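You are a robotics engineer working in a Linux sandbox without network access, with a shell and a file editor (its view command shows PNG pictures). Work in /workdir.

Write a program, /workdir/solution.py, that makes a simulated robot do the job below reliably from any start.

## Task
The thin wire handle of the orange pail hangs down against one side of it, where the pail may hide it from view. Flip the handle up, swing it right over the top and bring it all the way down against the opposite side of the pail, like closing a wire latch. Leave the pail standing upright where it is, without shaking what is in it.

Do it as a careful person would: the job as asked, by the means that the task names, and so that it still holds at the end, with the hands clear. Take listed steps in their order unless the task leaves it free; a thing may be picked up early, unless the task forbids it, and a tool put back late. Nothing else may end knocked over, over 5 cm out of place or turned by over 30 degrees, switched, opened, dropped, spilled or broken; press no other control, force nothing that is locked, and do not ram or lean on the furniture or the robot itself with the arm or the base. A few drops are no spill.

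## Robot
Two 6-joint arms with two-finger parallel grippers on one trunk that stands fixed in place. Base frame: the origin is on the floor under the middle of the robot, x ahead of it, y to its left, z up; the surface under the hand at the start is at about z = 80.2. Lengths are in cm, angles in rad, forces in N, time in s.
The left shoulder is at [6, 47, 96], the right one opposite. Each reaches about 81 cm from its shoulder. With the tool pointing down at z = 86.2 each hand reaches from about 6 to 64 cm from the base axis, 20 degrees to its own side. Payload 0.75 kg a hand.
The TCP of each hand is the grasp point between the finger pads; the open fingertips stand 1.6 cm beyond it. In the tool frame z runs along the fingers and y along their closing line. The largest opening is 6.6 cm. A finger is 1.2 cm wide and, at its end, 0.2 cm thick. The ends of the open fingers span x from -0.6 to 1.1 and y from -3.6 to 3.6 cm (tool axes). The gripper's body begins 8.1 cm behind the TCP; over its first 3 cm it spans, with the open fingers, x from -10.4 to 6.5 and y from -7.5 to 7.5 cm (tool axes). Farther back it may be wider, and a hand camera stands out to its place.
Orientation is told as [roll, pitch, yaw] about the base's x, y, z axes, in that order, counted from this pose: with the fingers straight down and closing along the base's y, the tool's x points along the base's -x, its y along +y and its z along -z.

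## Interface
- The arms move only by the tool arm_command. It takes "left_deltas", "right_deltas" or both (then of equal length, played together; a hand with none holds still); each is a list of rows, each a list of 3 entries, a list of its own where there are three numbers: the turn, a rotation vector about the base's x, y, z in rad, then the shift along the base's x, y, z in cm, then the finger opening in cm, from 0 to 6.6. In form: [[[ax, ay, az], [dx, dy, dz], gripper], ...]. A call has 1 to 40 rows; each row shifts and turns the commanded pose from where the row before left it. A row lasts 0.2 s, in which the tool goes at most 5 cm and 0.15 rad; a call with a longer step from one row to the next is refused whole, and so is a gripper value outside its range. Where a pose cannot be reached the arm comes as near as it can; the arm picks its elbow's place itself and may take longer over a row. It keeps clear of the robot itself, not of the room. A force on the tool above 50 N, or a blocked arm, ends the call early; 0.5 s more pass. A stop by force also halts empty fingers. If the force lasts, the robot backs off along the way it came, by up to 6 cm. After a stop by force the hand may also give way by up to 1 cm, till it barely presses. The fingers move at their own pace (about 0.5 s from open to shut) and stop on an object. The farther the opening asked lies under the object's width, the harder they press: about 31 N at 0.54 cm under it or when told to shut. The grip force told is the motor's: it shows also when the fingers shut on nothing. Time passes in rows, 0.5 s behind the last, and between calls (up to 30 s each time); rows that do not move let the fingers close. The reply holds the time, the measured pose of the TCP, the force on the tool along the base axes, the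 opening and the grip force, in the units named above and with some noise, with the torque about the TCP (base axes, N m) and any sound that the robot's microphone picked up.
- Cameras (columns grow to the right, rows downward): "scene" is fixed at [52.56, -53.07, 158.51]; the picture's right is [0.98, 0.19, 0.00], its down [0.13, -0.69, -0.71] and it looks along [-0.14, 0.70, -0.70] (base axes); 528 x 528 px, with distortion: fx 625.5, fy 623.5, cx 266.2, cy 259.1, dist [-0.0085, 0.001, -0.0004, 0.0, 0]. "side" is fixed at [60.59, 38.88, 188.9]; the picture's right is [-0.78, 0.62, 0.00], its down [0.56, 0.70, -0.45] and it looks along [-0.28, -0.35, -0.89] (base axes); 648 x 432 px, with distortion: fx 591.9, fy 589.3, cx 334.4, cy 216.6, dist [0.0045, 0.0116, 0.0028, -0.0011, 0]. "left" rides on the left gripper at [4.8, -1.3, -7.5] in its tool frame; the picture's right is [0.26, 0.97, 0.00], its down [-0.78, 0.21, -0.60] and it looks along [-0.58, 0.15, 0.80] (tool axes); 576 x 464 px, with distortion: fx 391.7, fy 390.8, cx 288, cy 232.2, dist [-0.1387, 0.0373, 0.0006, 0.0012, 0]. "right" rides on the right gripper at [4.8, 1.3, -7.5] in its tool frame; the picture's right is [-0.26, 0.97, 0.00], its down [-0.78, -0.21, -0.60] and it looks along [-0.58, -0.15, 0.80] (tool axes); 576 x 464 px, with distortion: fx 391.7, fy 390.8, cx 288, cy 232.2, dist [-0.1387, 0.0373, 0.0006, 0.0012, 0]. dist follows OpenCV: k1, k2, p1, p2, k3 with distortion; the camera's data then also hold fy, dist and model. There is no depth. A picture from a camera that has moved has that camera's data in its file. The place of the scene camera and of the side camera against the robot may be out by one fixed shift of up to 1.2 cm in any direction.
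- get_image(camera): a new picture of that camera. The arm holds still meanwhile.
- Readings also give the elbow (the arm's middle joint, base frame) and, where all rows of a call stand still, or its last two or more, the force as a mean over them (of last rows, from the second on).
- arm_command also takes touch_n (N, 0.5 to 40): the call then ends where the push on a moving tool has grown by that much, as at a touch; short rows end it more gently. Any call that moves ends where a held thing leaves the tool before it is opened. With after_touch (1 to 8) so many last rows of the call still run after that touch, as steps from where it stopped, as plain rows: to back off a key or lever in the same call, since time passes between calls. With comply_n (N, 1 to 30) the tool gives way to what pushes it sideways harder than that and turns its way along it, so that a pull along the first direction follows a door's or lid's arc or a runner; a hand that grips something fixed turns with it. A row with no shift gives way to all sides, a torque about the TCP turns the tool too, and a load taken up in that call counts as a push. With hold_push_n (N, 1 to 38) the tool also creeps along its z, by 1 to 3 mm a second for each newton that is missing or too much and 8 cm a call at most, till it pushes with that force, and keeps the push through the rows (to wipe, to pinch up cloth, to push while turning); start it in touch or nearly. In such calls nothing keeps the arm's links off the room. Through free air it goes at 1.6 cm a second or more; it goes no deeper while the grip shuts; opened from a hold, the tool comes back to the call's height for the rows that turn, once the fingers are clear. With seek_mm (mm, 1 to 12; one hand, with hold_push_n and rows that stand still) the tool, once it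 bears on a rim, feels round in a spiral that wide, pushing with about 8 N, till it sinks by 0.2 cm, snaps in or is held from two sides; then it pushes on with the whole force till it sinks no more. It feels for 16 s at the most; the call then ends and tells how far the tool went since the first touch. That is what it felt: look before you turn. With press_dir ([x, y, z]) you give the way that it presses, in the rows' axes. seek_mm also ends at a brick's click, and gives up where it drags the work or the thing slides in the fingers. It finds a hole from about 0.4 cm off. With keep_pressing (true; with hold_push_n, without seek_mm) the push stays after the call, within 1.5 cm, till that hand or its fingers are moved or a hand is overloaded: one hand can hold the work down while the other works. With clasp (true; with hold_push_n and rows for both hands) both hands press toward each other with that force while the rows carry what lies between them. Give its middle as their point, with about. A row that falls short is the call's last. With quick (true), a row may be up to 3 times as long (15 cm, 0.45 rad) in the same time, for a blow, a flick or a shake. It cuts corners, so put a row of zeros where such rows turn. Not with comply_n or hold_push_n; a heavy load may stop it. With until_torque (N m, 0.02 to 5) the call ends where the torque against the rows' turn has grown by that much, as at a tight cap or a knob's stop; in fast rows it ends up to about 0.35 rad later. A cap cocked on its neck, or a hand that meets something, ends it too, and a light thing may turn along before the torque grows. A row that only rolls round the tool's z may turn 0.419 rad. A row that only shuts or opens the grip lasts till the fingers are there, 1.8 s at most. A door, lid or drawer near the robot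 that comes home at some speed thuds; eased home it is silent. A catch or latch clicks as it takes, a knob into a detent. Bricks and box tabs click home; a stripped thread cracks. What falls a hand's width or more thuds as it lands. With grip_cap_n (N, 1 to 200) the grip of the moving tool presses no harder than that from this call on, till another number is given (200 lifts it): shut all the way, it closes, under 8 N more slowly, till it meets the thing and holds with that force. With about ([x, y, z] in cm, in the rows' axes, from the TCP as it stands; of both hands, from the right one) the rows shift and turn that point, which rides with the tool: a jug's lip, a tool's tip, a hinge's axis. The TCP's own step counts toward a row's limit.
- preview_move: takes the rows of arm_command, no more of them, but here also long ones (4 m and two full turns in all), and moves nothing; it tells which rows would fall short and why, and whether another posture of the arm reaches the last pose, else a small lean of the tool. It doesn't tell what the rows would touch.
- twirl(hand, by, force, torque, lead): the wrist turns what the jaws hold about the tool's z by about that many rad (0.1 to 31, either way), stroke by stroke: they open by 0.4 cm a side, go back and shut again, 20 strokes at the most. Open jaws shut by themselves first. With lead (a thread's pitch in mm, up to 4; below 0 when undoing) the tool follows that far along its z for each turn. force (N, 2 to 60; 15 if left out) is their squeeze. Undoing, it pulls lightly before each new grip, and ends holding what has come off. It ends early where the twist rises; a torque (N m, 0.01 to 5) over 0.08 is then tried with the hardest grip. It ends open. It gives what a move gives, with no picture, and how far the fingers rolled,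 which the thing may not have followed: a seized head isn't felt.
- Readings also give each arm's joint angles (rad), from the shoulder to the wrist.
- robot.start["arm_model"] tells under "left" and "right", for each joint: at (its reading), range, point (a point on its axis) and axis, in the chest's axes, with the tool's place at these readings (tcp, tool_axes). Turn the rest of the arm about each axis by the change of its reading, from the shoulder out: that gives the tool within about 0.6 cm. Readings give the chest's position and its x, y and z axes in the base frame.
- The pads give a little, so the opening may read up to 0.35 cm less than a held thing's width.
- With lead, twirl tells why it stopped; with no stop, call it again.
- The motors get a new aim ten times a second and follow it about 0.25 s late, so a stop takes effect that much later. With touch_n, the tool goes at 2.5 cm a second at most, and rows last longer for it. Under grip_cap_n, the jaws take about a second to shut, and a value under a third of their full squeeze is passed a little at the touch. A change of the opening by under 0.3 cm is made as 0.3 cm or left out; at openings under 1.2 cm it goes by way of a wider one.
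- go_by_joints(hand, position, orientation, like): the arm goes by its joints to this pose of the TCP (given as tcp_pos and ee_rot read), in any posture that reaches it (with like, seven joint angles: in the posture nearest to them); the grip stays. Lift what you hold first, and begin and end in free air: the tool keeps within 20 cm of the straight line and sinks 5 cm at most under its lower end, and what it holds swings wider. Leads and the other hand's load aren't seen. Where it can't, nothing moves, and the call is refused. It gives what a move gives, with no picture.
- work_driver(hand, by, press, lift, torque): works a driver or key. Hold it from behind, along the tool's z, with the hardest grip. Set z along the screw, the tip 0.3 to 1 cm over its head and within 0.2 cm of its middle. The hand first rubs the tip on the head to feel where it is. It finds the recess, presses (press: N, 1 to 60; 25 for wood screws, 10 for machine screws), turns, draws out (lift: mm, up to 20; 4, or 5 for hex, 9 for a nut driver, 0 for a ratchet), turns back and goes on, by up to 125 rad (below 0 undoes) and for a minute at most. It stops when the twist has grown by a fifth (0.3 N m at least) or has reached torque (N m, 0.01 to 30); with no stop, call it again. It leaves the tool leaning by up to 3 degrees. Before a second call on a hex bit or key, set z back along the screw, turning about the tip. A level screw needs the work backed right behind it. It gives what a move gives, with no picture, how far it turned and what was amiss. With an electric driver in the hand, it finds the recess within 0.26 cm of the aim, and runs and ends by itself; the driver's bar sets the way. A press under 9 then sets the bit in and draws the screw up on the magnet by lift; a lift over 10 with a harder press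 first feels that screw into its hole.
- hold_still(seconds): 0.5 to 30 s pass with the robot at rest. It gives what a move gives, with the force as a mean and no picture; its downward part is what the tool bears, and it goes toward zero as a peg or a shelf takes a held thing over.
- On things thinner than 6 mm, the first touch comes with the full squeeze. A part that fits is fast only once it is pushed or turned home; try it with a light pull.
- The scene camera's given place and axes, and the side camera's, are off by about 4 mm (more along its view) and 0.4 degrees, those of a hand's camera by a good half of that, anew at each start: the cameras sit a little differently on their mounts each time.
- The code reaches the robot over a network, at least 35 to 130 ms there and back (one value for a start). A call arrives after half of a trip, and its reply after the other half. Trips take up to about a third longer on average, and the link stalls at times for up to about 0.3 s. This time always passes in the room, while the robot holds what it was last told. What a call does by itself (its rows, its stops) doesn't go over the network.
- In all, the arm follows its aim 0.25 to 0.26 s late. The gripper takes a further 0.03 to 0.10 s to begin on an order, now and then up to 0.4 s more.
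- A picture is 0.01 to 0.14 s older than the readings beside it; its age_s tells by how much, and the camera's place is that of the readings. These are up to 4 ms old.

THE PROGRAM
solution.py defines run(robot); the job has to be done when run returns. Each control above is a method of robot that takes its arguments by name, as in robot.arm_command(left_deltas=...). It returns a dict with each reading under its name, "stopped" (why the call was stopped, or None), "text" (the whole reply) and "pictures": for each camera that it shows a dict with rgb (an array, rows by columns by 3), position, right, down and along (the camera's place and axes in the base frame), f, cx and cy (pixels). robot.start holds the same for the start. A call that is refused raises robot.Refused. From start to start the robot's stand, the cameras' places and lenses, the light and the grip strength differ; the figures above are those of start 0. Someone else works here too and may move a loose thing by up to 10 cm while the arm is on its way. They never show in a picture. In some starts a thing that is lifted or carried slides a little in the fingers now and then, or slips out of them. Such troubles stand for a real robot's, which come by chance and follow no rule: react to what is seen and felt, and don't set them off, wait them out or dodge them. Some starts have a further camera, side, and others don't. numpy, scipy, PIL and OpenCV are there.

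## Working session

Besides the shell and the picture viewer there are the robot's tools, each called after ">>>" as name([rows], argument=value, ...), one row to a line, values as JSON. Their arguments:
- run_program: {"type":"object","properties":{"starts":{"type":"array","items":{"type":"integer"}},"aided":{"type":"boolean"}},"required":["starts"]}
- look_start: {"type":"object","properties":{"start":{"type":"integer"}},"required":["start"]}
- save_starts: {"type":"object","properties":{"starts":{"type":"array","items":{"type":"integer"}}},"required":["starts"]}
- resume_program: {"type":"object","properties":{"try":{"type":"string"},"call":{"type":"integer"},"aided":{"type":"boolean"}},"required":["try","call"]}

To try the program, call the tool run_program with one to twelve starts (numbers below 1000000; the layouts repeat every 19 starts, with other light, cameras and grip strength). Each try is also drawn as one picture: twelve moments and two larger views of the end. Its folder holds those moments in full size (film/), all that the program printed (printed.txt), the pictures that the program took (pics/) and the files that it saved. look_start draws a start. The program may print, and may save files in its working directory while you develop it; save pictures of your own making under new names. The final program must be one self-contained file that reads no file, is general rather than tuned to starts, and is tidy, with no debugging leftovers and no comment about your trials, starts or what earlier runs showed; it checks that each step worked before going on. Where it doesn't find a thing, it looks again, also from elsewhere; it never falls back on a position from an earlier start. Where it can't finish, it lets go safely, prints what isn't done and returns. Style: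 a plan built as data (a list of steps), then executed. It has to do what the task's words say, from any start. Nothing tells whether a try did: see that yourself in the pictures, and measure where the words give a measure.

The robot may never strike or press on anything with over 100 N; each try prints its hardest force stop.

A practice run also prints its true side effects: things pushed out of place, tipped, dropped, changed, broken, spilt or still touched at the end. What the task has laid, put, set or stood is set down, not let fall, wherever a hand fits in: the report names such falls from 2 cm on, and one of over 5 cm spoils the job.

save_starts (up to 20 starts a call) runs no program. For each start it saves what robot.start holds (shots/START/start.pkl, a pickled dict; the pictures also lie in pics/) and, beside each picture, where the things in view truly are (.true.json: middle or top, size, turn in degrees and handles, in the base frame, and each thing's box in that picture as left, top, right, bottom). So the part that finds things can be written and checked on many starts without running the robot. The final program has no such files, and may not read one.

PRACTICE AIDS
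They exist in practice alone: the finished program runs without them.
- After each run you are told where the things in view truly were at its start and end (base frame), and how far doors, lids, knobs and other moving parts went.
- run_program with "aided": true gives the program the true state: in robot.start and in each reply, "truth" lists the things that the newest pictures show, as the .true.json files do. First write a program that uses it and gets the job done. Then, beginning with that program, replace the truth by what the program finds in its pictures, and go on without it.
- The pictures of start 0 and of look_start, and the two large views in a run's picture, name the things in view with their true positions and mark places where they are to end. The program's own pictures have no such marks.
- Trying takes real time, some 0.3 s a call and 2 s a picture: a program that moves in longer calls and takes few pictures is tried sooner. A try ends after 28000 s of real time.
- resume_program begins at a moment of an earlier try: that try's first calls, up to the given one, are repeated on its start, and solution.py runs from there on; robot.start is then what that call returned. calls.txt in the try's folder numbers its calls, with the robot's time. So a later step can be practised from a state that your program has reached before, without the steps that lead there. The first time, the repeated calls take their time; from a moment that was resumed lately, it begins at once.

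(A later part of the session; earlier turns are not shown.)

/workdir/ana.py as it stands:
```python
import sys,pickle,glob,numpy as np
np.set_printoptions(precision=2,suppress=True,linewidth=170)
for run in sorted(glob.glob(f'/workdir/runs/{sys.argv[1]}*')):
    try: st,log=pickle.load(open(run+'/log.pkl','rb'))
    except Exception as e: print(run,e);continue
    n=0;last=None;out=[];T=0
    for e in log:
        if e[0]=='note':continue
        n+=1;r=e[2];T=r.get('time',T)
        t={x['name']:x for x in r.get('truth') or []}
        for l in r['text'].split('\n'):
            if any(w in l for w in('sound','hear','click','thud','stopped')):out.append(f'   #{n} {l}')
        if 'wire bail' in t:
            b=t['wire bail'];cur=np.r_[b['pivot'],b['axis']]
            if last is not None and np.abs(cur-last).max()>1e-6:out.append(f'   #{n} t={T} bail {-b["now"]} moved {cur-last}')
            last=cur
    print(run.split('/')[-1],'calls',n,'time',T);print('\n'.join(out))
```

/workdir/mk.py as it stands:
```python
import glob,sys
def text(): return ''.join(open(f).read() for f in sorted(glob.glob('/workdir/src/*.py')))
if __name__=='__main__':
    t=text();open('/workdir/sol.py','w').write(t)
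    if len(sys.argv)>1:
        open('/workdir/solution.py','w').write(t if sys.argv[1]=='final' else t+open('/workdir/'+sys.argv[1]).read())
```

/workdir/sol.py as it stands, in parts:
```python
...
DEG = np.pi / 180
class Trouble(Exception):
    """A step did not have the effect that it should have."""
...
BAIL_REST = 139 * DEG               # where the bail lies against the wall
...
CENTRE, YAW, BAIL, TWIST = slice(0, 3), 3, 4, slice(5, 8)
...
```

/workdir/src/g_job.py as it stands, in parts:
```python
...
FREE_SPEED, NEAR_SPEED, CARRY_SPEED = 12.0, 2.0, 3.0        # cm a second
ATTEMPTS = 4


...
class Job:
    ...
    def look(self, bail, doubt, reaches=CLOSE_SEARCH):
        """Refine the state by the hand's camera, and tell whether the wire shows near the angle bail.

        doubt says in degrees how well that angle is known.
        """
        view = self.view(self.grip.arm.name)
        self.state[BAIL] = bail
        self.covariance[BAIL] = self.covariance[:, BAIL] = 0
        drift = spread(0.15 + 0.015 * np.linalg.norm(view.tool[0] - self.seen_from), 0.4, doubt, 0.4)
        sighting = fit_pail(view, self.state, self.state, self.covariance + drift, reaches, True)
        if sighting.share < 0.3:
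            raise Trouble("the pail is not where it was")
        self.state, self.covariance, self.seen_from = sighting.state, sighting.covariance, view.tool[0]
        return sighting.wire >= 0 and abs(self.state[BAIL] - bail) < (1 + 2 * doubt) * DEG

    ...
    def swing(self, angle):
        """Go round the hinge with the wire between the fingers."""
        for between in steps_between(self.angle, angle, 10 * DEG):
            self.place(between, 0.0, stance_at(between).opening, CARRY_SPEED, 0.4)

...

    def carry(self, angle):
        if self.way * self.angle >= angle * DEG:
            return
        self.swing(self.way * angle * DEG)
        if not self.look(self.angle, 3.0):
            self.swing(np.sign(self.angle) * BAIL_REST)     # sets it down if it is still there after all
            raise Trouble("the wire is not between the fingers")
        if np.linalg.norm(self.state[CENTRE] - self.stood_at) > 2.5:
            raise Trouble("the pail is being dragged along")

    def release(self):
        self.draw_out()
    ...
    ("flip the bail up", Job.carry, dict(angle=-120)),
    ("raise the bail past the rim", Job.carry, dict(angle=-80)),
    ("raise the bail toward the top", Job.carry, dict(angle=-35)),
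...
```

```bash
cd /workdir && python3 ana.py 007; for s in 0 4 5 7; do echo "---- $s"; grep -v '^\.\.\.' runs/007_start$s/printed.txt | cut -c1-200; done
```

```text
007_start0 calls 70 time 105.7

007_start4 calls 67 time 99.6
   #22 t=31.6 bail 122.6 moved [ 0.1  -0.1   0.   -0.01  0.    0.  ]
007_start5 calls 65 time 95.6

007_start7 calls 67 time 103.2
   #21 t=31.6 bail 132.6 moved [0.   0.   0.   0.01 0.   0.  ]
   #22 t=33.1 bail 122.4 moved [0.   0.   0.   0.01 0.   0.  ]
---- 0
== find the pail {}
   state [55.9  -9.25 97.15] [ -4. 139.   0.   0.   0.] None
== bring a hand beside the pail {}
   state [55.9  -9.25 97.15] [ -4. 139.   0.   0.   0.] ('right', np.float64(0.0))
== find the bail {}
   look#4 t=7 body 210 wire 11 share 0.82 centre [56.9  -8.93 96.69] d [ 1.    0.32 -0.46] yaw,bail,twist [ -5.21 139.    -0.24   0.53  -2.67] | true [56.7 -8.7 96.7] -4.6 139.0
== move to the wire {'back': 14}
      reach [1.35]
   look#8 t=18 body 84 wire 22 share 0.75 centre [56.67 -9.28 96.36] d [-0.23 -0.35 -0.34] yaw,bail,twist [ -5.11 139.03  -0.54   0.88  -2.52] | true [56.7 -8.7 96.7] -4.6 139.0
== come nearer {'back': 8}
      reach [1.05 0.15]
   look#11 t=20 body 75 wire 23 share 0.74 centre [56.75 -9.32 96.44] d [ 0.08 -0.04  0.09] yaw,bail,twist [ -5.1  139.01  -0.63   0.92  -2.2 ] | true [56.7 -8.7 96.7] -4.6 139.0
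== rehearse the lift, to learn the arm's lags {'back': 5, 'ahead': 35}
   look#13 t=23 body 63 wire 35 share 0.58 centre [56.8  -9.31 96.56] d [0.04 0.01 0.12] yaw,bail,twist [ -5.09 138.98  -0.55   1.21  -2.14] | true [56.7 -8.7 96.7] -4.6 139.0
== stop before the wire {'back': 4}
   look#15 t=25 body 66 wire 23 share 0.70 centre [56.69 -9.34 96.51] d [-0.1  -0.03 -0.05] yaw,bail,twist [ -4.97 139.01  -0.73   1.17  -2.24] | true [56.7 -8.7 96.7] -4.6 139.0
== take the wire between the fingers {}
   look#17 t=27 body 35 wire 27 share 0.55 centre [56.71 -9.22 96.53] d [0.02 0.11 0.03] yaw,bail,twist [ -4.98 139.17  -0.7    1.12  -2.36] | true [56.7 -8.7 96.7] -4.6 139.0
   look#19 t=29 body 29 wire 30 share 0.51 centre [56.74 -9.23 96.55] d [ 0.03 -0.01  0.01] yaw,bail,twist [ -5.06 139.11  -0.72   1.1   -2.35] | true [56.7 -8.7 96.7] -4.6 139.0
== flip the bail up {'angle': -120}
   look#22 t=32 body 30 wire 22 share 0.45 centre [56.83 -9.26 96.6 ] d [ 0.08 -0.02  0.06] yaw,bail,twist [ -5.22 122.01  -0.68   1.15  -2.38] | true [56.7 -8.7 96.7] -4.6 121.3
== raise the bail past the rim {'angle': -80}
   look#27 t=38 body 22 wire 5 share 0.73 centre [56.77 -9.22 96.64] d [-0.06  0.04  0.04] yaw,bail,twist [-5.18 81.77 -0.82  0.91 -2.45] | true [56.7 -8.7 96.7] -4.6 81.4
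== raise the bail toward the top {'angle': -35}
      reach [0.45 0.1 ]
   look#35 t=49 body 44 wire 16 share 0.92 centre [56.84 -9.14 96.84] d [0.07 0.08 0.2 ] yaw,bail,twist [-5.2  35.48 -0.36  0.8  -2.33] | true [56.7 -8.7 96.7] -4.6 35.1
== swing the bail over the top {'angle': 35}
   look#43 t=62 body 65 wire 23 share 0.79 centre [56.79 -9.09 96.63] d [-0.05  0.05 -0.22] yaw,bail,twist [ -5.48 -34.37  -0.35   0.92  -2.38] | true [56.7 -8.7 96.7] -4.6 -34.5
== lower the bail to the rim {'angle': 80}
      reach [0.4  0.6  0.43 0.31]
   look#52 t=73 body 41 wire 18 share 0.54 centre [56.7  -9.09 96.5 ] d [-0.09  0.   -0.13] yaw,bail,twist [ -5.48 -79.56  -0.52   0.99  -2.37] | true [56.7 -8.7 96.7] -4.6 -79.1
== lower the bail along the wall {'angle': 120}
   look#57 t=80 body 89 wire 26 share 0.84 centre [56.72 -9.08 96.43] d [ 0.02  0.02 -0.07] yaw,bail,twist [  -5.16 -121.34   -0.62    0.85   -2.08] | true [56.7 -8.7 96.7] -4.6 -121.1
== lay the bail against the wall {'angle': 141}
   look#61 t=84 body 79 wire 26 share 0.82 centre [56.74 -9.02 96.47] d [0.03 0.06 0.04] yaw,bail,twist [  -4.94 -139.12   -0.59    0.71   -2.06] | true [56.7 -8.7 96.7] -4.6 -139.0
== draw the fingers out {}
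   look#64 t=89 body 94 wire 22 share 0.75 centre [56.76 -8.97 96.47] d [ 0.02  0.05 -0.  ] yaw,bail,twist [  -4.73 -139.09   -0.57    0.53   -2.  ] | true [56.7 -8.7 96.7] -4.6 -139.0
      reach [0.45]
The bail lies against the opposite side of the pail.
---- 4
== find the pail {}
   state [55.77 14.64 96.73] [  8. 139.   0.   0.   0.] None
== bring a hand beside the pail {}
   state [55.77 14.64 96.73] [  8. 139.   0.   0.   0.] ('left', np.float64(0.0))
== find the bail {}
   look#4 t=7 body 145 wire 21 share 0.70 centre [56.9  15.44 97.96] d [1.14 0.8  1.22] yaw,bail,twist [  4.5  138.91  -2.95  -4.26   4.48] | true [57.1 14.5 96.5] 6.9 139.0
== move to the wire {'back': 14}
      reach [0.55]
      reach [1.44 0.19]
   look#9 t=18 body 62 wire 16 share 0.61 centre [58.42 16.18 97.6 ] d [ 1.51  0.73 -0.36] yaw,bail,twist [  6.85 138.92  -2.54  -4.04   2.37] | true [57.1 14.5 96.5] 6.9 139.0
== come nearer {'back': 8}
   look#11 t=19 body 76 wire 23 share 0.76 centre [58.59 16.27 97.59] d [ 0.17  0.09 -0.01] yaw,bail,twist [  7.67 139.03  -2.35  -3.64   2.34] | true [57.1 14.5 96.5] 6.9 139.0
== rehearse the lift, to learn the arm's lags {'back': 5, 'ahead': 35}
   look#13 t=21 body 84 wire 34 share 0.81 centre [58.52 16.35 97.82] d [-0.07  0.08  0.23] yaw,bail,twist [  7.88 139.04  -2.2   -3.42   2.28] | true [57.1 14.5 96.5] 6.9 139.0
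== stop before the wire {'back': 4}
   look#16 t=24 body 70 wire 23 share 0.75 centre [58.63 16.25 97.71] d [ 0.11 -0.1  -0.12] yaw,bail,twist [  8.08 139.02  -2.1   -3.36   2.2 ] | true [57.1 14.5 96.5] 6.9 139.0
== take the wire between the fingers {}
   look#18 t=27 body 51 wire 25 share 0.77 centre [58.65 16.22 97.67] d [ 0.02 -0.02 -0.03] yaw,bail,twist [  8.1  139.02  -2.01  -3.28   2.22] | true [57.1 14.5 96.5] 6.9 139.0
   look#20 t=29 body 47 wire 25 share 0.82 centre [58.58 16.21 97.66] d [-0.07 -0.02 -0.01] yaw,bail,twist [  8.   139.05  -1.92  -3.09   2.28] | true [57.1 14.5 96.5] 6.9 139.0
== flip the bail up {'angle': -120}
   look#23 t=32 body 64 wire 24 share 0.88 centre [58.61 16.17 97.82] d [ 0.02 -0.04  0.15] yaw,bail,twist [  7.83 122.75  -1.92  -3.06   2.34] | true [57.2 14.4 96.5] 6.3 122.4
== raise the bail past the rim {'angle': -80}
   look#28 t=38 body 24 wire 15 share 0.83 centre [58.34 16.16 97.83] d [-0.27 -0.    0.01] yaw,bail,twist [ 7.75 81.16 -2.02 -3.04  2.21] | true [57.2 14.4 96.5] 6.3 81.1
== raise the bail toward the top {'angle': -35}
   look#34 t=46 body 43 wire 25 share 0.91 centre [58.24 16.1  98.07] d [-0.1  -0.07  0.25] yaw,bail,twist [ 7.18 34.84 -2.44 -3.11  1.59] | true [57.2 14.4 96.5] 6.3 34.7
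== swing the bail over the top {'angle': 35}
   look#42 t=58 body 72 wire 20 share 0.92 centre [58.51 15.93 97.96] d [ 0.27 -0.17 -0.11] yaw,bail,twist [  7.8  -35.54  -3.1   -3.2    1.42] | true [57.2 14.4 96.5] 6.3 -35.8
== lower the bail to the rim {'angle': 80}
   look#49 t=67 body 45 wire 16 share 0.60 centre [58.78 16.05 97.83] d [ 0.26  0.12 -0.13] yaw,bail,twist [  7.67 -79.41  -3.15  -3.22   1.67] | true [57.2 14.4 96.5] 6.3 -78.9
== lower the bail along the wall {'angle': 120}
   look#54 t=74 body 71 wire 27 share 0.67 centre [58.86 15.92 97.75] d [ 0.09 -0.13 -0.08] yaw,bail,twist [   7.54 -121.06   -3.18   -3.21    1.65] | true [57.2 14.4 96.5] 6.3 -121.0
== lay the bail against the wall {'angle': 141}
   look#58 t=78 body 58 wire 24 share 0.64 centre [58.79 15.77 97.76] d [-0.07 -0.15  0.01] yaw,bail,twist [   7.33 -138.97   -3.29   -3.18    1.67] | true [57.2 14.4 96.5] 6.3 -139.0
== draw the fingers out {}
   look#61 t=82 body 102 wire 21 share 0.82 centre [58.78 15.73 97.83] d [-0.01 -0.04  0.07] yaw,bail,twist [   7.33 -139.11   -3.3    -3.69    1.57] | true [57.2 14.4 96.5] 6.3 -139.0
      reach [0.6]
The bail lies against the opposite side of the pail.
---- 5
== find the pail {}
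   state [52.01  8.09 96.37] [ -2. 139.   0.   0.   0.] None
== bring a hand beside the pail {}
   state [52.01  8.09 96.37] [ -2. 139.   0.   0.   0.] ('left', np.float64(0.0))
== find the bail {}
   look#4 t=7 body 194 wire 36 share 0.67 centre [51.32  7.55 94.52] d [-0.69 -0.55 -1.86] yaw,bail,twist [ -2.1  138.88   3.91   2.09  -2.36] | true [52.1  8.9 95.8] -1.7 139.0
== move to the wire {'back': 14}
      reach [0.56]
      reach [1.54 0.45]
   look#9 t=17 body 80 wire 23 share 0.68 centre [50.24  7.54 94.9 ] d [-1.08 -0.01  0.38] yaw,bail,twist [ -3.17 138.84   3.75   1.6   -1.26] | true [52.1  8.9 95.8] -1.7 139.0
== come nearer {'back': 8}
   look#11 t=19 body 75 wire 22 share 0.75 centre [50.24  7.59 94.72] d [ 0.    0.05 -0.18] yaw,bail,twist [ -3.13 138.87   3.58   1.09  -1.3 ] | true [52.1  8.9 95.8] -1.7 139.0
== rehearse the lift, to learn the arm's lags {'back': 5, 'ahead': 35}
   look#13 t=21 body 82 wire 34 share 0.77 centre [50.5   7.61 94.6 ] d [ 0.26  0.02 -0.11] yaw,bail,twist [ -2.82 138.87   3.59   0.72  -1.94] | true [52.1  8.9 95.8] -1.7 139.0
== stop before the wire {'back': 4}
   look#15 t=23 body 76 wire 25 share 0.76 centre [50.37  7.73 94.64] d [-0.14  0.12  0.04] yaw,bail,twist [ -2.88 138.91   3.39   0.71  -1.81] | true [52.1  8.9 95.8] -1.7 139.0
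== take the wire between the fingers {}
   look#17 t=26 body 51 wire 28 share 0.76 centre [50.43  7.73 94.64] d [ 0.06 -0.   -0.  ] yaw,bail,twist [ -2.81 138.87   3.38   0.59  -1.9 ] | true [52.1  8.9 95.8] -1.7 139.0
   look#19 t=27 body 45 wire 27 share 0.79 centre [50.48  7.71 94.62] d [ 0.05 -0.02 -0.02] yaw,bail,twist [ -2.76 138.93   3.42   0.48  -1.95] | true [52.1  8.9 95.8] -1.7 139.0
== flip the bail up {'angle': -120}
   look#22 t=30 body 57 wire 18 share 0.79 centre [50.5   7.69 94.53] d [ 0.02 -0.02 -0.09] yaw,bail,twist [ -2.79 121.07   3.45   0.33  -1.89] | true [52.1  8.9 95.8] -1.7 121.0
== raise the bail past the rim {'angle': -80}
   look#27 t=36 body 26 wire 14 share 0.81 centre [50.68  7.68 94.47] d [ 0.18 -0.01 -0.06] yaw,bail,twist [-2.8  81.23  3.26  0.22 -1.96] | true [52.1  8.9 95.8] -1.7 78.4
== raise the bail toward the top {'angle': -35}
   look#33 t=44 body 27 wire 29 share 0.60 centre [50.82  7.97 94.29] d [ 0.13  0.28 -0.18] yaw,bail,twist [-2.83 34.03  3.36  0.25 -1.49] | true [52.1  8.9 95.8] -1.7 34.1
== swing the bail over the top {'angle': 35}
   look#41 t=57 body 74 wire 25 share 0.90 centre [50.58  7.79 94.42] d [-0.24 -0.17  0.12] yaw,bail,twist [ -2.69 -33.75   4.09   0.67  -2.33] | true [52.1  8.9 95.8] -1.7 -34.2
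== lower the bail to the rim {'angle': 80}
   look#47 t=65 body 54 wire 16 share 0.64 centre [50.37  7.74 94.54] d [-0.21 -0.05  0.13] yaw,bail,twist [ -2.56 -82.69   3.98   0.64  -2.54] | true [52.1  8.9 95.8] -1.7 -82.1
== lower the bail along the wall {'angle': 120}
   look#52 t=71 body 68 wire 30 share 0.71 centre [50.32  7.98 94.62] d [-0.05  0.24  0.08] yaw,bail,twist [  -2.91 -121.61    3.94    0.55   -2.82] | true [52.1  8.9 95.8] -1.7 -121.3
== lay the bail against the wall {'angle': 141}
   look#56 t=75 body 62 wire 23 share 0.68 centre [50.46  8.1  94.6 ] d [ 0.15  0.12 -0.01] yaw,bail,twist [  -2.83 -138.97    4.09    0.44   -2.84] | true [52.1  8.9 95.8] -1.7 -139.0
== draw the fingers out {}
   look#59 t=79 body 101 wire 24 share 0.77 centre [50.5   7.99 94.65] d [ 0.04 -0.11  0.05] yaw,bail,twist [  -3.14 -138.88    4.07    0.91   -2.55] | true [52.1  8.9 95.8] -1.7 -139.0
      reach [0.52]
The bail lies against the opposite side of the pail.
---- 7
== find the pail {}
   state [55.9  -7.57 95.9 ] [  0. 139.   0.   0.   0.] None
== bring a hand beside the pail {}
      reach [0.7]
   state [55.9  -7.57 95.9 ] [  0. 139.   0.   0.   0.] ('right', np.float64(0.0))
== find the bail {}
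   look#4 t=7 body 206 wire 23 share 0.72 centre [56.33 -7.87 96.21] d [ 0.44 -0.3   0.31] yaw,bail,twist [ -3.87 138.94   0.9    1.7   -1.41] | true [55.4 -7.4 95.9] -2.3 139.0
== move to the wire {'back': 14}
      reach [1.4  0.32]
   look#9 t=18 body 96 wire 20 share 0.85 centre [56.39 -8.19 95.95] d [ 0.06 -0.31 -0.26] yaw,bail,twist [ -4.14 139.     0.78   1.98  -1.35] | true [55.4 -7.4 95.9] -2.3 139.0
== come nearer {'back': 8}
      reach [0.68]
   look#11 t=20 body 83 wire 24 share 0.78 centre [56.03 -8.21 95.9 ] d [-0.36 -0.03 -0.06] yaw,bail,twist [ -3.54 139.04   0.7    2.12  -1.95] | true [55.4 -7.4 95.9] -2.3 139.0
== rehearse the lift, to learn the arm's lags {'back': 5, 'ahead': 35}
   look#13 t=22 body 64 wire 35 share 0.60 centre [55.88 -8.17 96.04] d [-0.15  0.04  0.14] yaw,bail,twist [ -3.12 138.99   0.84   2.34  -2.2 ] | true [55.4 -7.4 95.9] -2.3 139.0
== stop before the wire {'back': 4}
      reach [0.52 0.14]
   look#16 t=26 body 71 wire 26 share 0.72 centre [55.87 -8.17 95.93] d [-0.02 -0.   -0.1 ] yaw,bail,twist [ -3.12 139.02   0.87   2.24  -2.2 ] | true [55.4 -7.4 95.9] -2.3 139.0
== take the wire between the fingers {}
   look#18 t=28 body 38 wire 30 share 0.56 centre [55.83 -8.11 95.96] d [-0.04  0.06  0.03] yaw,bail,twist [ -3.14 139.13   0.9    2.3   -2.39] | true [55.4 -7.4 95.9] -2.3 139.0
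   look#20 t=30 body 29 wire 31 share 0.53 centre [55.82 -8.13 95.96] d [-0.   -0.01  0.01] yaw,bail,twist [ -3.16 139.08   0.84   2.36  -2.41] | true [55.4 -7.4 95.9] -2.3 139.0
== flip the bail up {'angle': -120}
   look#23 t=33 body 37 wire 30 share 0.51 centre [55.85 -8.08 96.02] d [0.03 0.05 0.06] yaw,bail,twist [ -2.91 122.38   0.67   2.42  -2.41] | true [55.4 -7.4 95.9] -1.1 122.3
== raise the bail past the rim {'angle': -80}
   look#28 t=40 body 23 wire 12 share 0.77 centre [55.86 -8.13 95.96] d [ 0.01 -0.05 -0.05] yaw,bail,twist [-2.89 82.34  0.93  2.29 -2.21] | true [55.4 -7.4 95.9] -1.1 83.0
== raise the bail toward the top {'angle': -35}
   look#34 t=48 body 55 wire 29 share 0.93 centre [55.93 -7.94 96.2 ] d [0.06 0.19 0.24] yaw,bail,twist [-2.63 35.51  1.27  2.11 -1.77] | true [55.4 -7.4 95.9] -1.1 35.0
== swing the bail over the top {'angle': 35}
   look#43 t=62 body 61 wire 30 share 0.76 centre [55.97 -7.99 96.01] d [ 0.04 -0.05 -0.19] yaw,bail,twist [ -2.45 -33.49   0.87   2.37  -1.97] | true [55.4 -7.4 95.9] -1.1 -34.2
== lower the bail to the rim {'angle': 80}
   look#49 t=71 body 54 wire 20 share 0.67 centre [55.96 -8.04 96.02] d [-0.01 -0.05  0.01] yaw,bail,twist [ -2.36 -79.98   0.15   2.52  -2.1 ] | true [55.4 -7.4 95.9] -1.1 -79.4
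== lower the bail along the wall {'angle': 120}
   look#54 t=77 body 95 wire 30 share 0.86 centre [55.96 -7.97 95.99] d [ 0.    0.07 -0.03] yaw,bail,twist [  -2.44 -120.94   -0.2     2.36   -2.12] | true [55.4 -7.4 95.9] -1.1 -120.6
== lay the bail against the wall {'angle': 141}
   look#58 t=82 body 88 wire 26 share 0.85 centre [55.99 -7.9  96.01] d [0.03 0.07 0.02] yaw,bail,twist [  -2.28 -139.06   -0.17    2.18   -2.17] | true [55.4 -7.4 95.9] -1.1 -139.0
== draw the fingers out {}
   look#61 t=86 body 104 wire 24 share 0.78 centre [56.05 -7.85 96.01] d [ 0.06  0.06 -0.01] yaw,bail,twist [  -1.86 -139.     -0.17    1.89   -2.43] | true [55.4 -7.4 95.9] -1.1 -139.0
      reach [0.62]
The bail lies against the opposite side of the pail.
```

View /workdir/runs/007_start7/film.png

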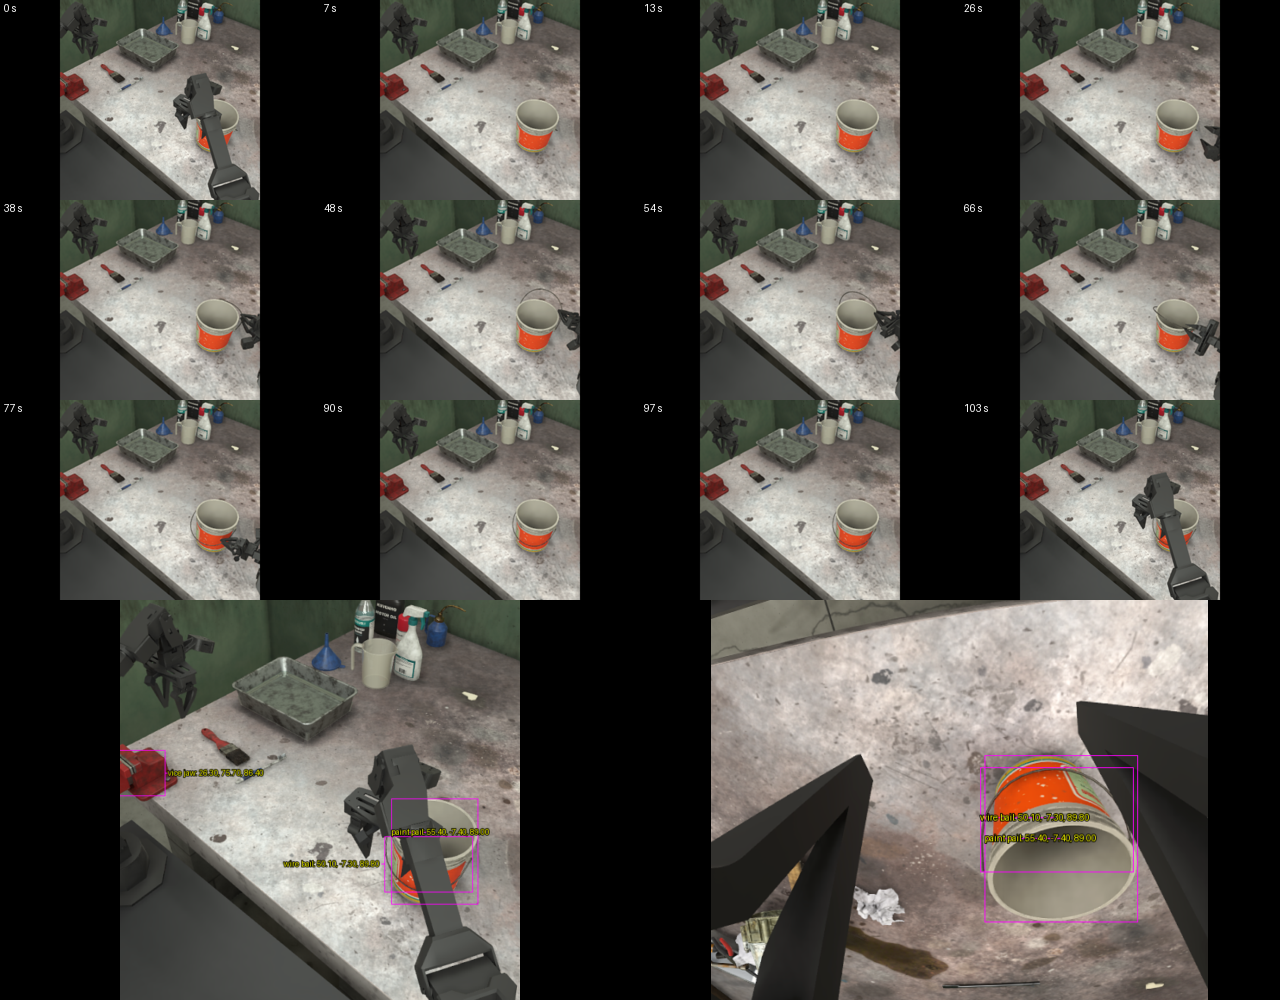

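```bash
cd /workdir && python3 ovl.py 007_start0 5 14 3 520
```

```text
(no output)
```

View /workdir/viz/s.png

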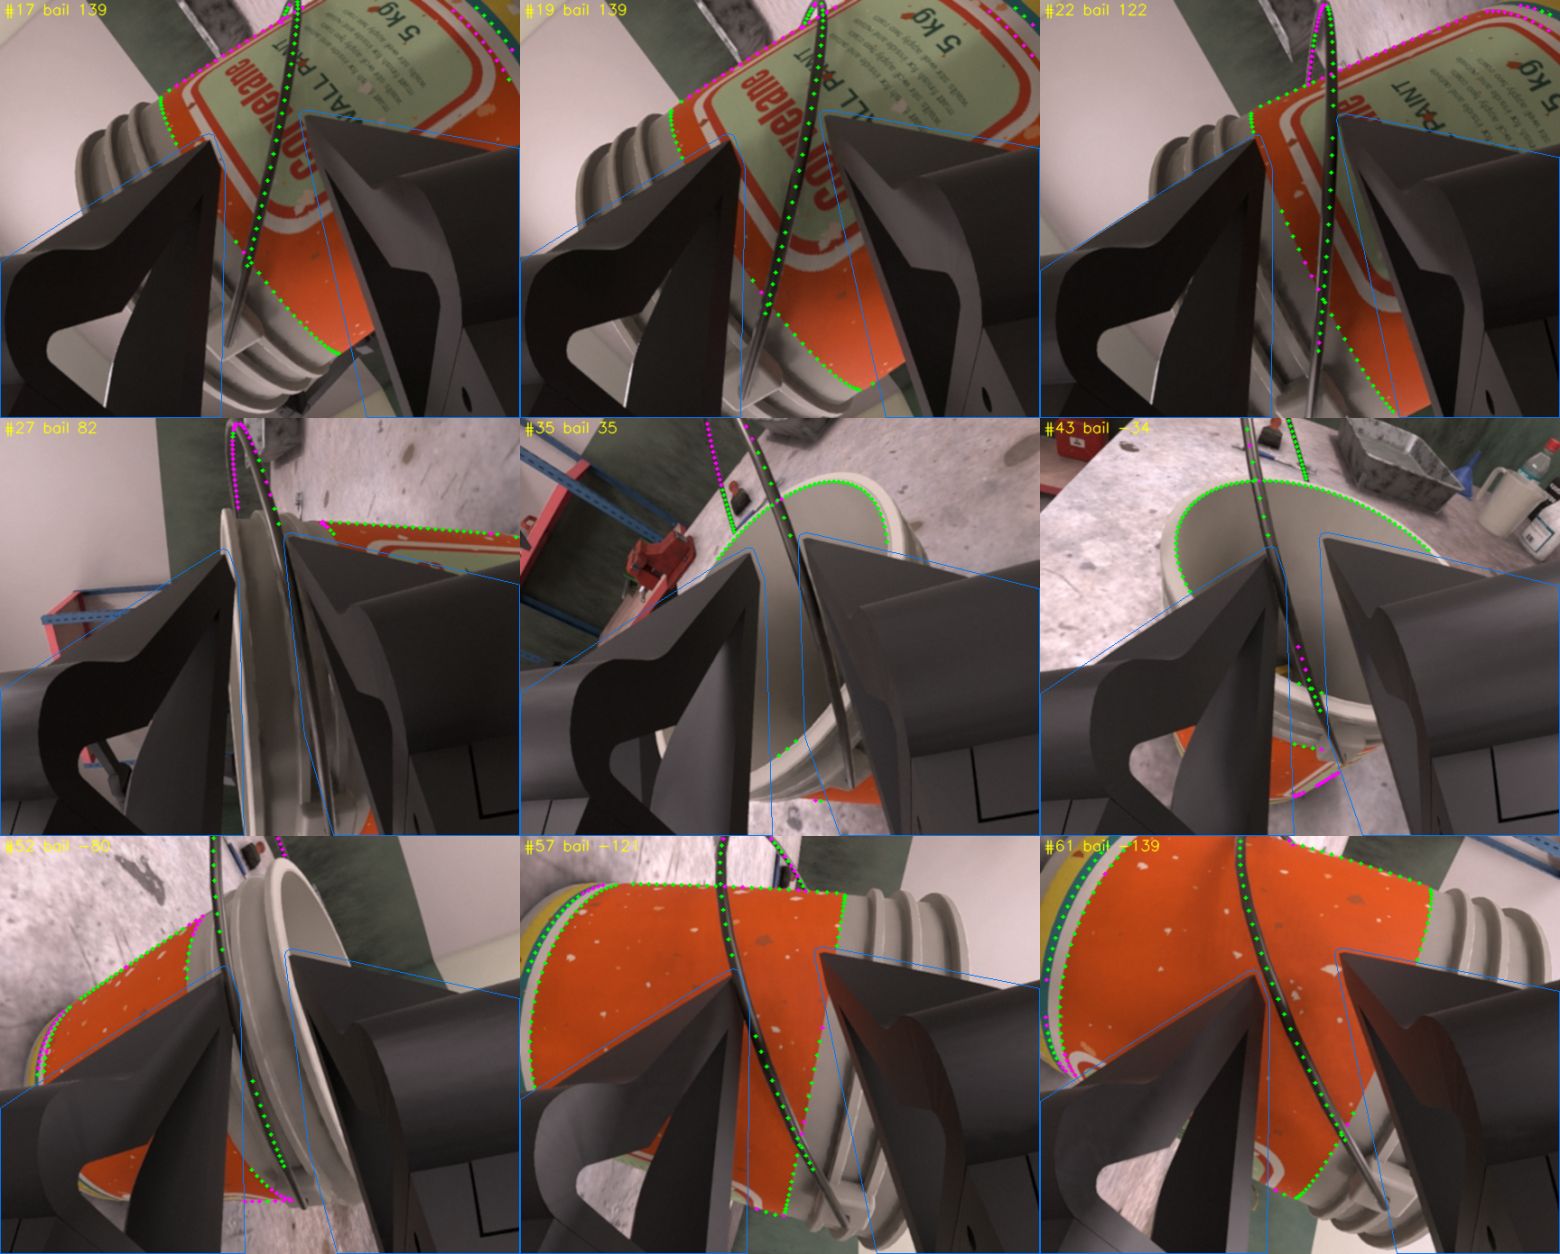

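```bash
cd /workdir && python3 - <<'E'
p='src/g_job.py';s=open(p).read()
s=s.replace("sighting.wire >= 0 and","sighting.wire >= LEAST_WIRE_POINTS and")
s=s.replace("ATTEMPTS = 4\n","LAST_ANGLE = BAIL_REST + 2 * DEG                            # the finger just leaves the resting wire\nLEAST_WIRE_POINTS = 9\nATTEMPTS = 5\n")
old=s[s.index("    def carry(self, angle):"):s.index("        if np.linalg.norm(self.state[CENTRE] - self.stood_at)")]
new='''    def carry(self, angle):
        if self.way * self.angle >= angle * DEG:
            return
        for further in (0, 10, 20):         # against a dark background the wire may only show further on
            self.swing(self.way * min((angle + further) * DEG, LAST_ANGLE))
            if self.look(self.angle, 3.0):
                break
        else:
            self.swing(np.sign(self.angle) * LAST_ANGLE)    # sets it down if it is still there after all
            raise Trouble("the wire is not between the fingers")
'''
s=s.replace(old,new)
s=s.replace('dict(angle=-80)','dict(angle=-70)')
open(p,'w').write(s)
E
python3 mk.py; ls shots | tr '\n' ' '; cat util.py
```

```text
0 1 10 11 12 13 14 15 16 17 18 2 3 4 5 6 7 8 9 import pickle, json, glob, numpy as np, cv2
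from PIL import Image, ImageDraw
def load(s): return pickle.load(open(f'/workdir/shots/{s}/start.pkl','rb'))
def truth(s):
    seen={}
    for f in glob.glob(f'/workdir/shots/{s}/pics/*.true.json'):
        for t in json.load(open(f))['things']: seen[t['name']]=t
    return seen
def project(p,P):
    P=np.asarray(P,float)-np.asarray(p['position'])
    x=P@np.asarray(p['right']);y=P@np.asarray(p['down']);z=P@np.asarray(p['along'])
    x=x/z;y=y/z
    k1,k2,p1,p2,k3=p.get('dist',[0]*5)
    r2=x*x+y*y;k=1+k1*r2+k2*r2*r2+k3*r2**3
    xd=x*k+2*p1*x*y+p2*(r2+2*x*x);yd=y*k+p1*(r2+2*y*y)+2*p2*x*y
    return np.stack([p['f']*xd+p['cx'],p.get('fy',p['f'])*yd+p['cy']],-1)
def crop(p,c,half,size):
    u=project(p,c); d=np.dot(np.array(c)-p['position'],p['along']); h=half*p['f']/d
    s=size/(2*h)
    M=np.array([[s,0,size/2-s*u[0]],[0,s,size/2-s*u[1]]])
    return cv2.warpAffine(p['rgb'],M,(size,size),flags=cv2.INTER_CUBIC),M
```

>>> save_starts(starts=[5000,5001,5002,5003,5004,5005,5006,5007,5008,5009,5010,5011,5012,5013,5014,5015,5016,5017,5018,5019])

```text
shots/5000: start.pkl, pics/000_scene.true.json, pics/000_right.true.json, pics/000_left.true.json, pics/000_side.true.json
shots/5001: start.pkl, pics/000_scene.true.json, pics/000_right.true.json, pics/000_left.true.json, pics/000_side.true.json
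shots/5002: start.pkl, pics/000_scene.true.json, pics/000_right.true.json, pics/000_left.true.json, pics/000_side.true.json
shots/5003: start.pkl, pics/000_scene.true.json, pics/000_right.true.json, pics/000_left.true.json, pics/000_side.true.json
shots/5004: start.pkl, pics/000_scene.true.json, pics/000_right.true.json, pics/000_left.true.json
shots/5005: start.pkl, pics/000_scene.true.json, pics/000_right.true.json, pics/000_left.true.json, pics/000_side.true.json
shots/5006: start.pkl, pics/000_scene.true.json, pics/000_right.true.json, pics/000_left.true.json, pics/000_side.true.json
shots/5007: start.pkl, pics/000_scene.true.json, pics/000_right.true.json, pics/000_left.true.json, pics/000_side.true.json
shots/5008: start.pkl, pics/000_scene.true.json, pics/000_right.true.json, pics/000_left.true.json, pics/000_side.true.json
shots/5009: start.pkl, pics/000_scene.true.json, pics/000_right.true.json, pics/000_left.true.json, pics/000_side.true.json
shots/5010: start.pkl, pics/000_scene.true.json, pics/000_right.true.json, pics/000_left.true.json, pics/000_side.true.json
shots/5011: start.pkl, pics/000_scene.true.json, pics/000_right.true.json, pics/000_left.true.json, pics/000_side.true.json
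shots/5012: start.pkl, pics/000_scene.true.json, pics/000_right.true.json, pics/000_left.true.json, pics/000_side.true.json
shots/5013: start.pkl, pics/000_scene.true.json, pics/000_right.true.json, pics/000_left.true.json, pics/000_side.true.json
shots/5014: start.pkl, pics/000_scene.true.json, pics/000_right.true.json, pics/000_left.true.json, pics/000_side.true.json
shots/5015: start.pkl, pics/000_scene.true.json, pics/000_right.true.json, pics/000_left.true.json, pics/000_side.true.json
shots/5016: start.pkl, pics/000_scene.true.json, pics/000_right.true.json, pics/000_left.true.json, pics/000_side.true.json
shots/5017: start.pkl, pics/000_scene.true.json, pics/000_right.true.json, pics/000_left.true.json, pics/000_side.true.json
shots/5018: start.pkl, pics/000_scene.true.json, pics/000_right.true.json, pics/000_left.true.json, pics/000_side.true.json
shots/5019: start.pkl, pics/000_scene.true.json, pics/000_right.true.json, pics/000_left.true.json, pics/000_side.true.json
```

>>> save_starts(starts=[777000,777001,777002,777003,777004,777005,777006,777007,777008,777009,777010,777011,777012,777013,777014,777015,777016,777017,777018,777019])

```text
shots/777000: start.pkl, pics/000_scene.true.json, pics/000_right.true.json, pics/000_left.true.json, pics/000_side.true.json
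shots/777001: start.pkl, pics/000_scene.true.json, pics/000_right.true.json, pics/000_left.true.json, pics/000_side.true.json
shots/777002: start.pkl, pics/000_scene.true.json, pics/000_right.true.json, pics/000_left.true.json, pics/000_side.true.json
shots/777003: start.pkl, pics/000_scene.true.json, pics/000_right.true.json, pics/000_left.true.json, pics/000_side.true.json
shots/777004: start.pkl, pics/000_scene.true.json, pics/000_right.true.json, pics/000_left.true.json, pics/000_side.true.json
shots/777005: start.pkl, pics/000_scene.true.json, pics/000_right.true.json, pics/000_left.true.json, pics/000_side.true.json
shots/777006: start.pkl, pics/000_scene.true.json, pics/000_right.true.json, pics/000_left.true.json, pics/000_side.true.json
shots/777007: start.pkl, pics/000_scene.true.json, pics/000_right.true.json, pics/000_left.true.json, pics/000_side.true.json
shots/777008: start.pkl, pics/000_scene.true.json, pics/000_right.true.json, pics/000_left.true.json, pics/000_side.true.json
shots/777009: start.pkl, pics/000_scene.true.json, pics/000_right.true.json, pics/000_left.true.json, pics/000_side.true.json
shots/777010: start.pkl, pics/000_scene.true.json, pics/000_right.true.json, pics/000_left.true.json, pics/000_side.true.json
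shots/777011: start.pkl, pics/000_scene.true.json, pics/000_right.true.json, pics/000_left.true.json, pics/000_side.true.json
shots/777012: start.pkl, pics/000_scene.true.json, pics/000_right.true.json, pics/000_left.true.json, pics/000_side.true.json
shots/777013: start.pkl, pics/000_scene.true.json, pics/000_right.true.json, pics/000_left.true.json, pics/000_side.true.json
shots/777014: start.pkl, pics/000_scene.true.json, pics/000_right.true.json, pics/000_left.true.json, pics/000_side.true.json
shots/777015: start.pkl, pics/000_scene.true.json, pics/000_right.true.json, pics/000_left.true.json, pics/000_side.true.json
shots/777016: start.pkl, pics/000_scene.true.json, pics/000_right.true.json, pics/000_left.true.json, pics/000_side.true.json
shots/777017: start.pkl, pics/000_scene.true.json, pics/000_right.true.json, pics/000_left.true.json, pics/000_side.true.json
shots/777018: start.pkl, pics/000_scene.true.json, pics/000_right.true.json, pics/000_left.true.json, pics/000_side.true.json
shots/777019: start.pkl, pics/000_scene.true.json, pics/000_right.true.json, pics/000_left.true.json, pics/000_side.true.json
```

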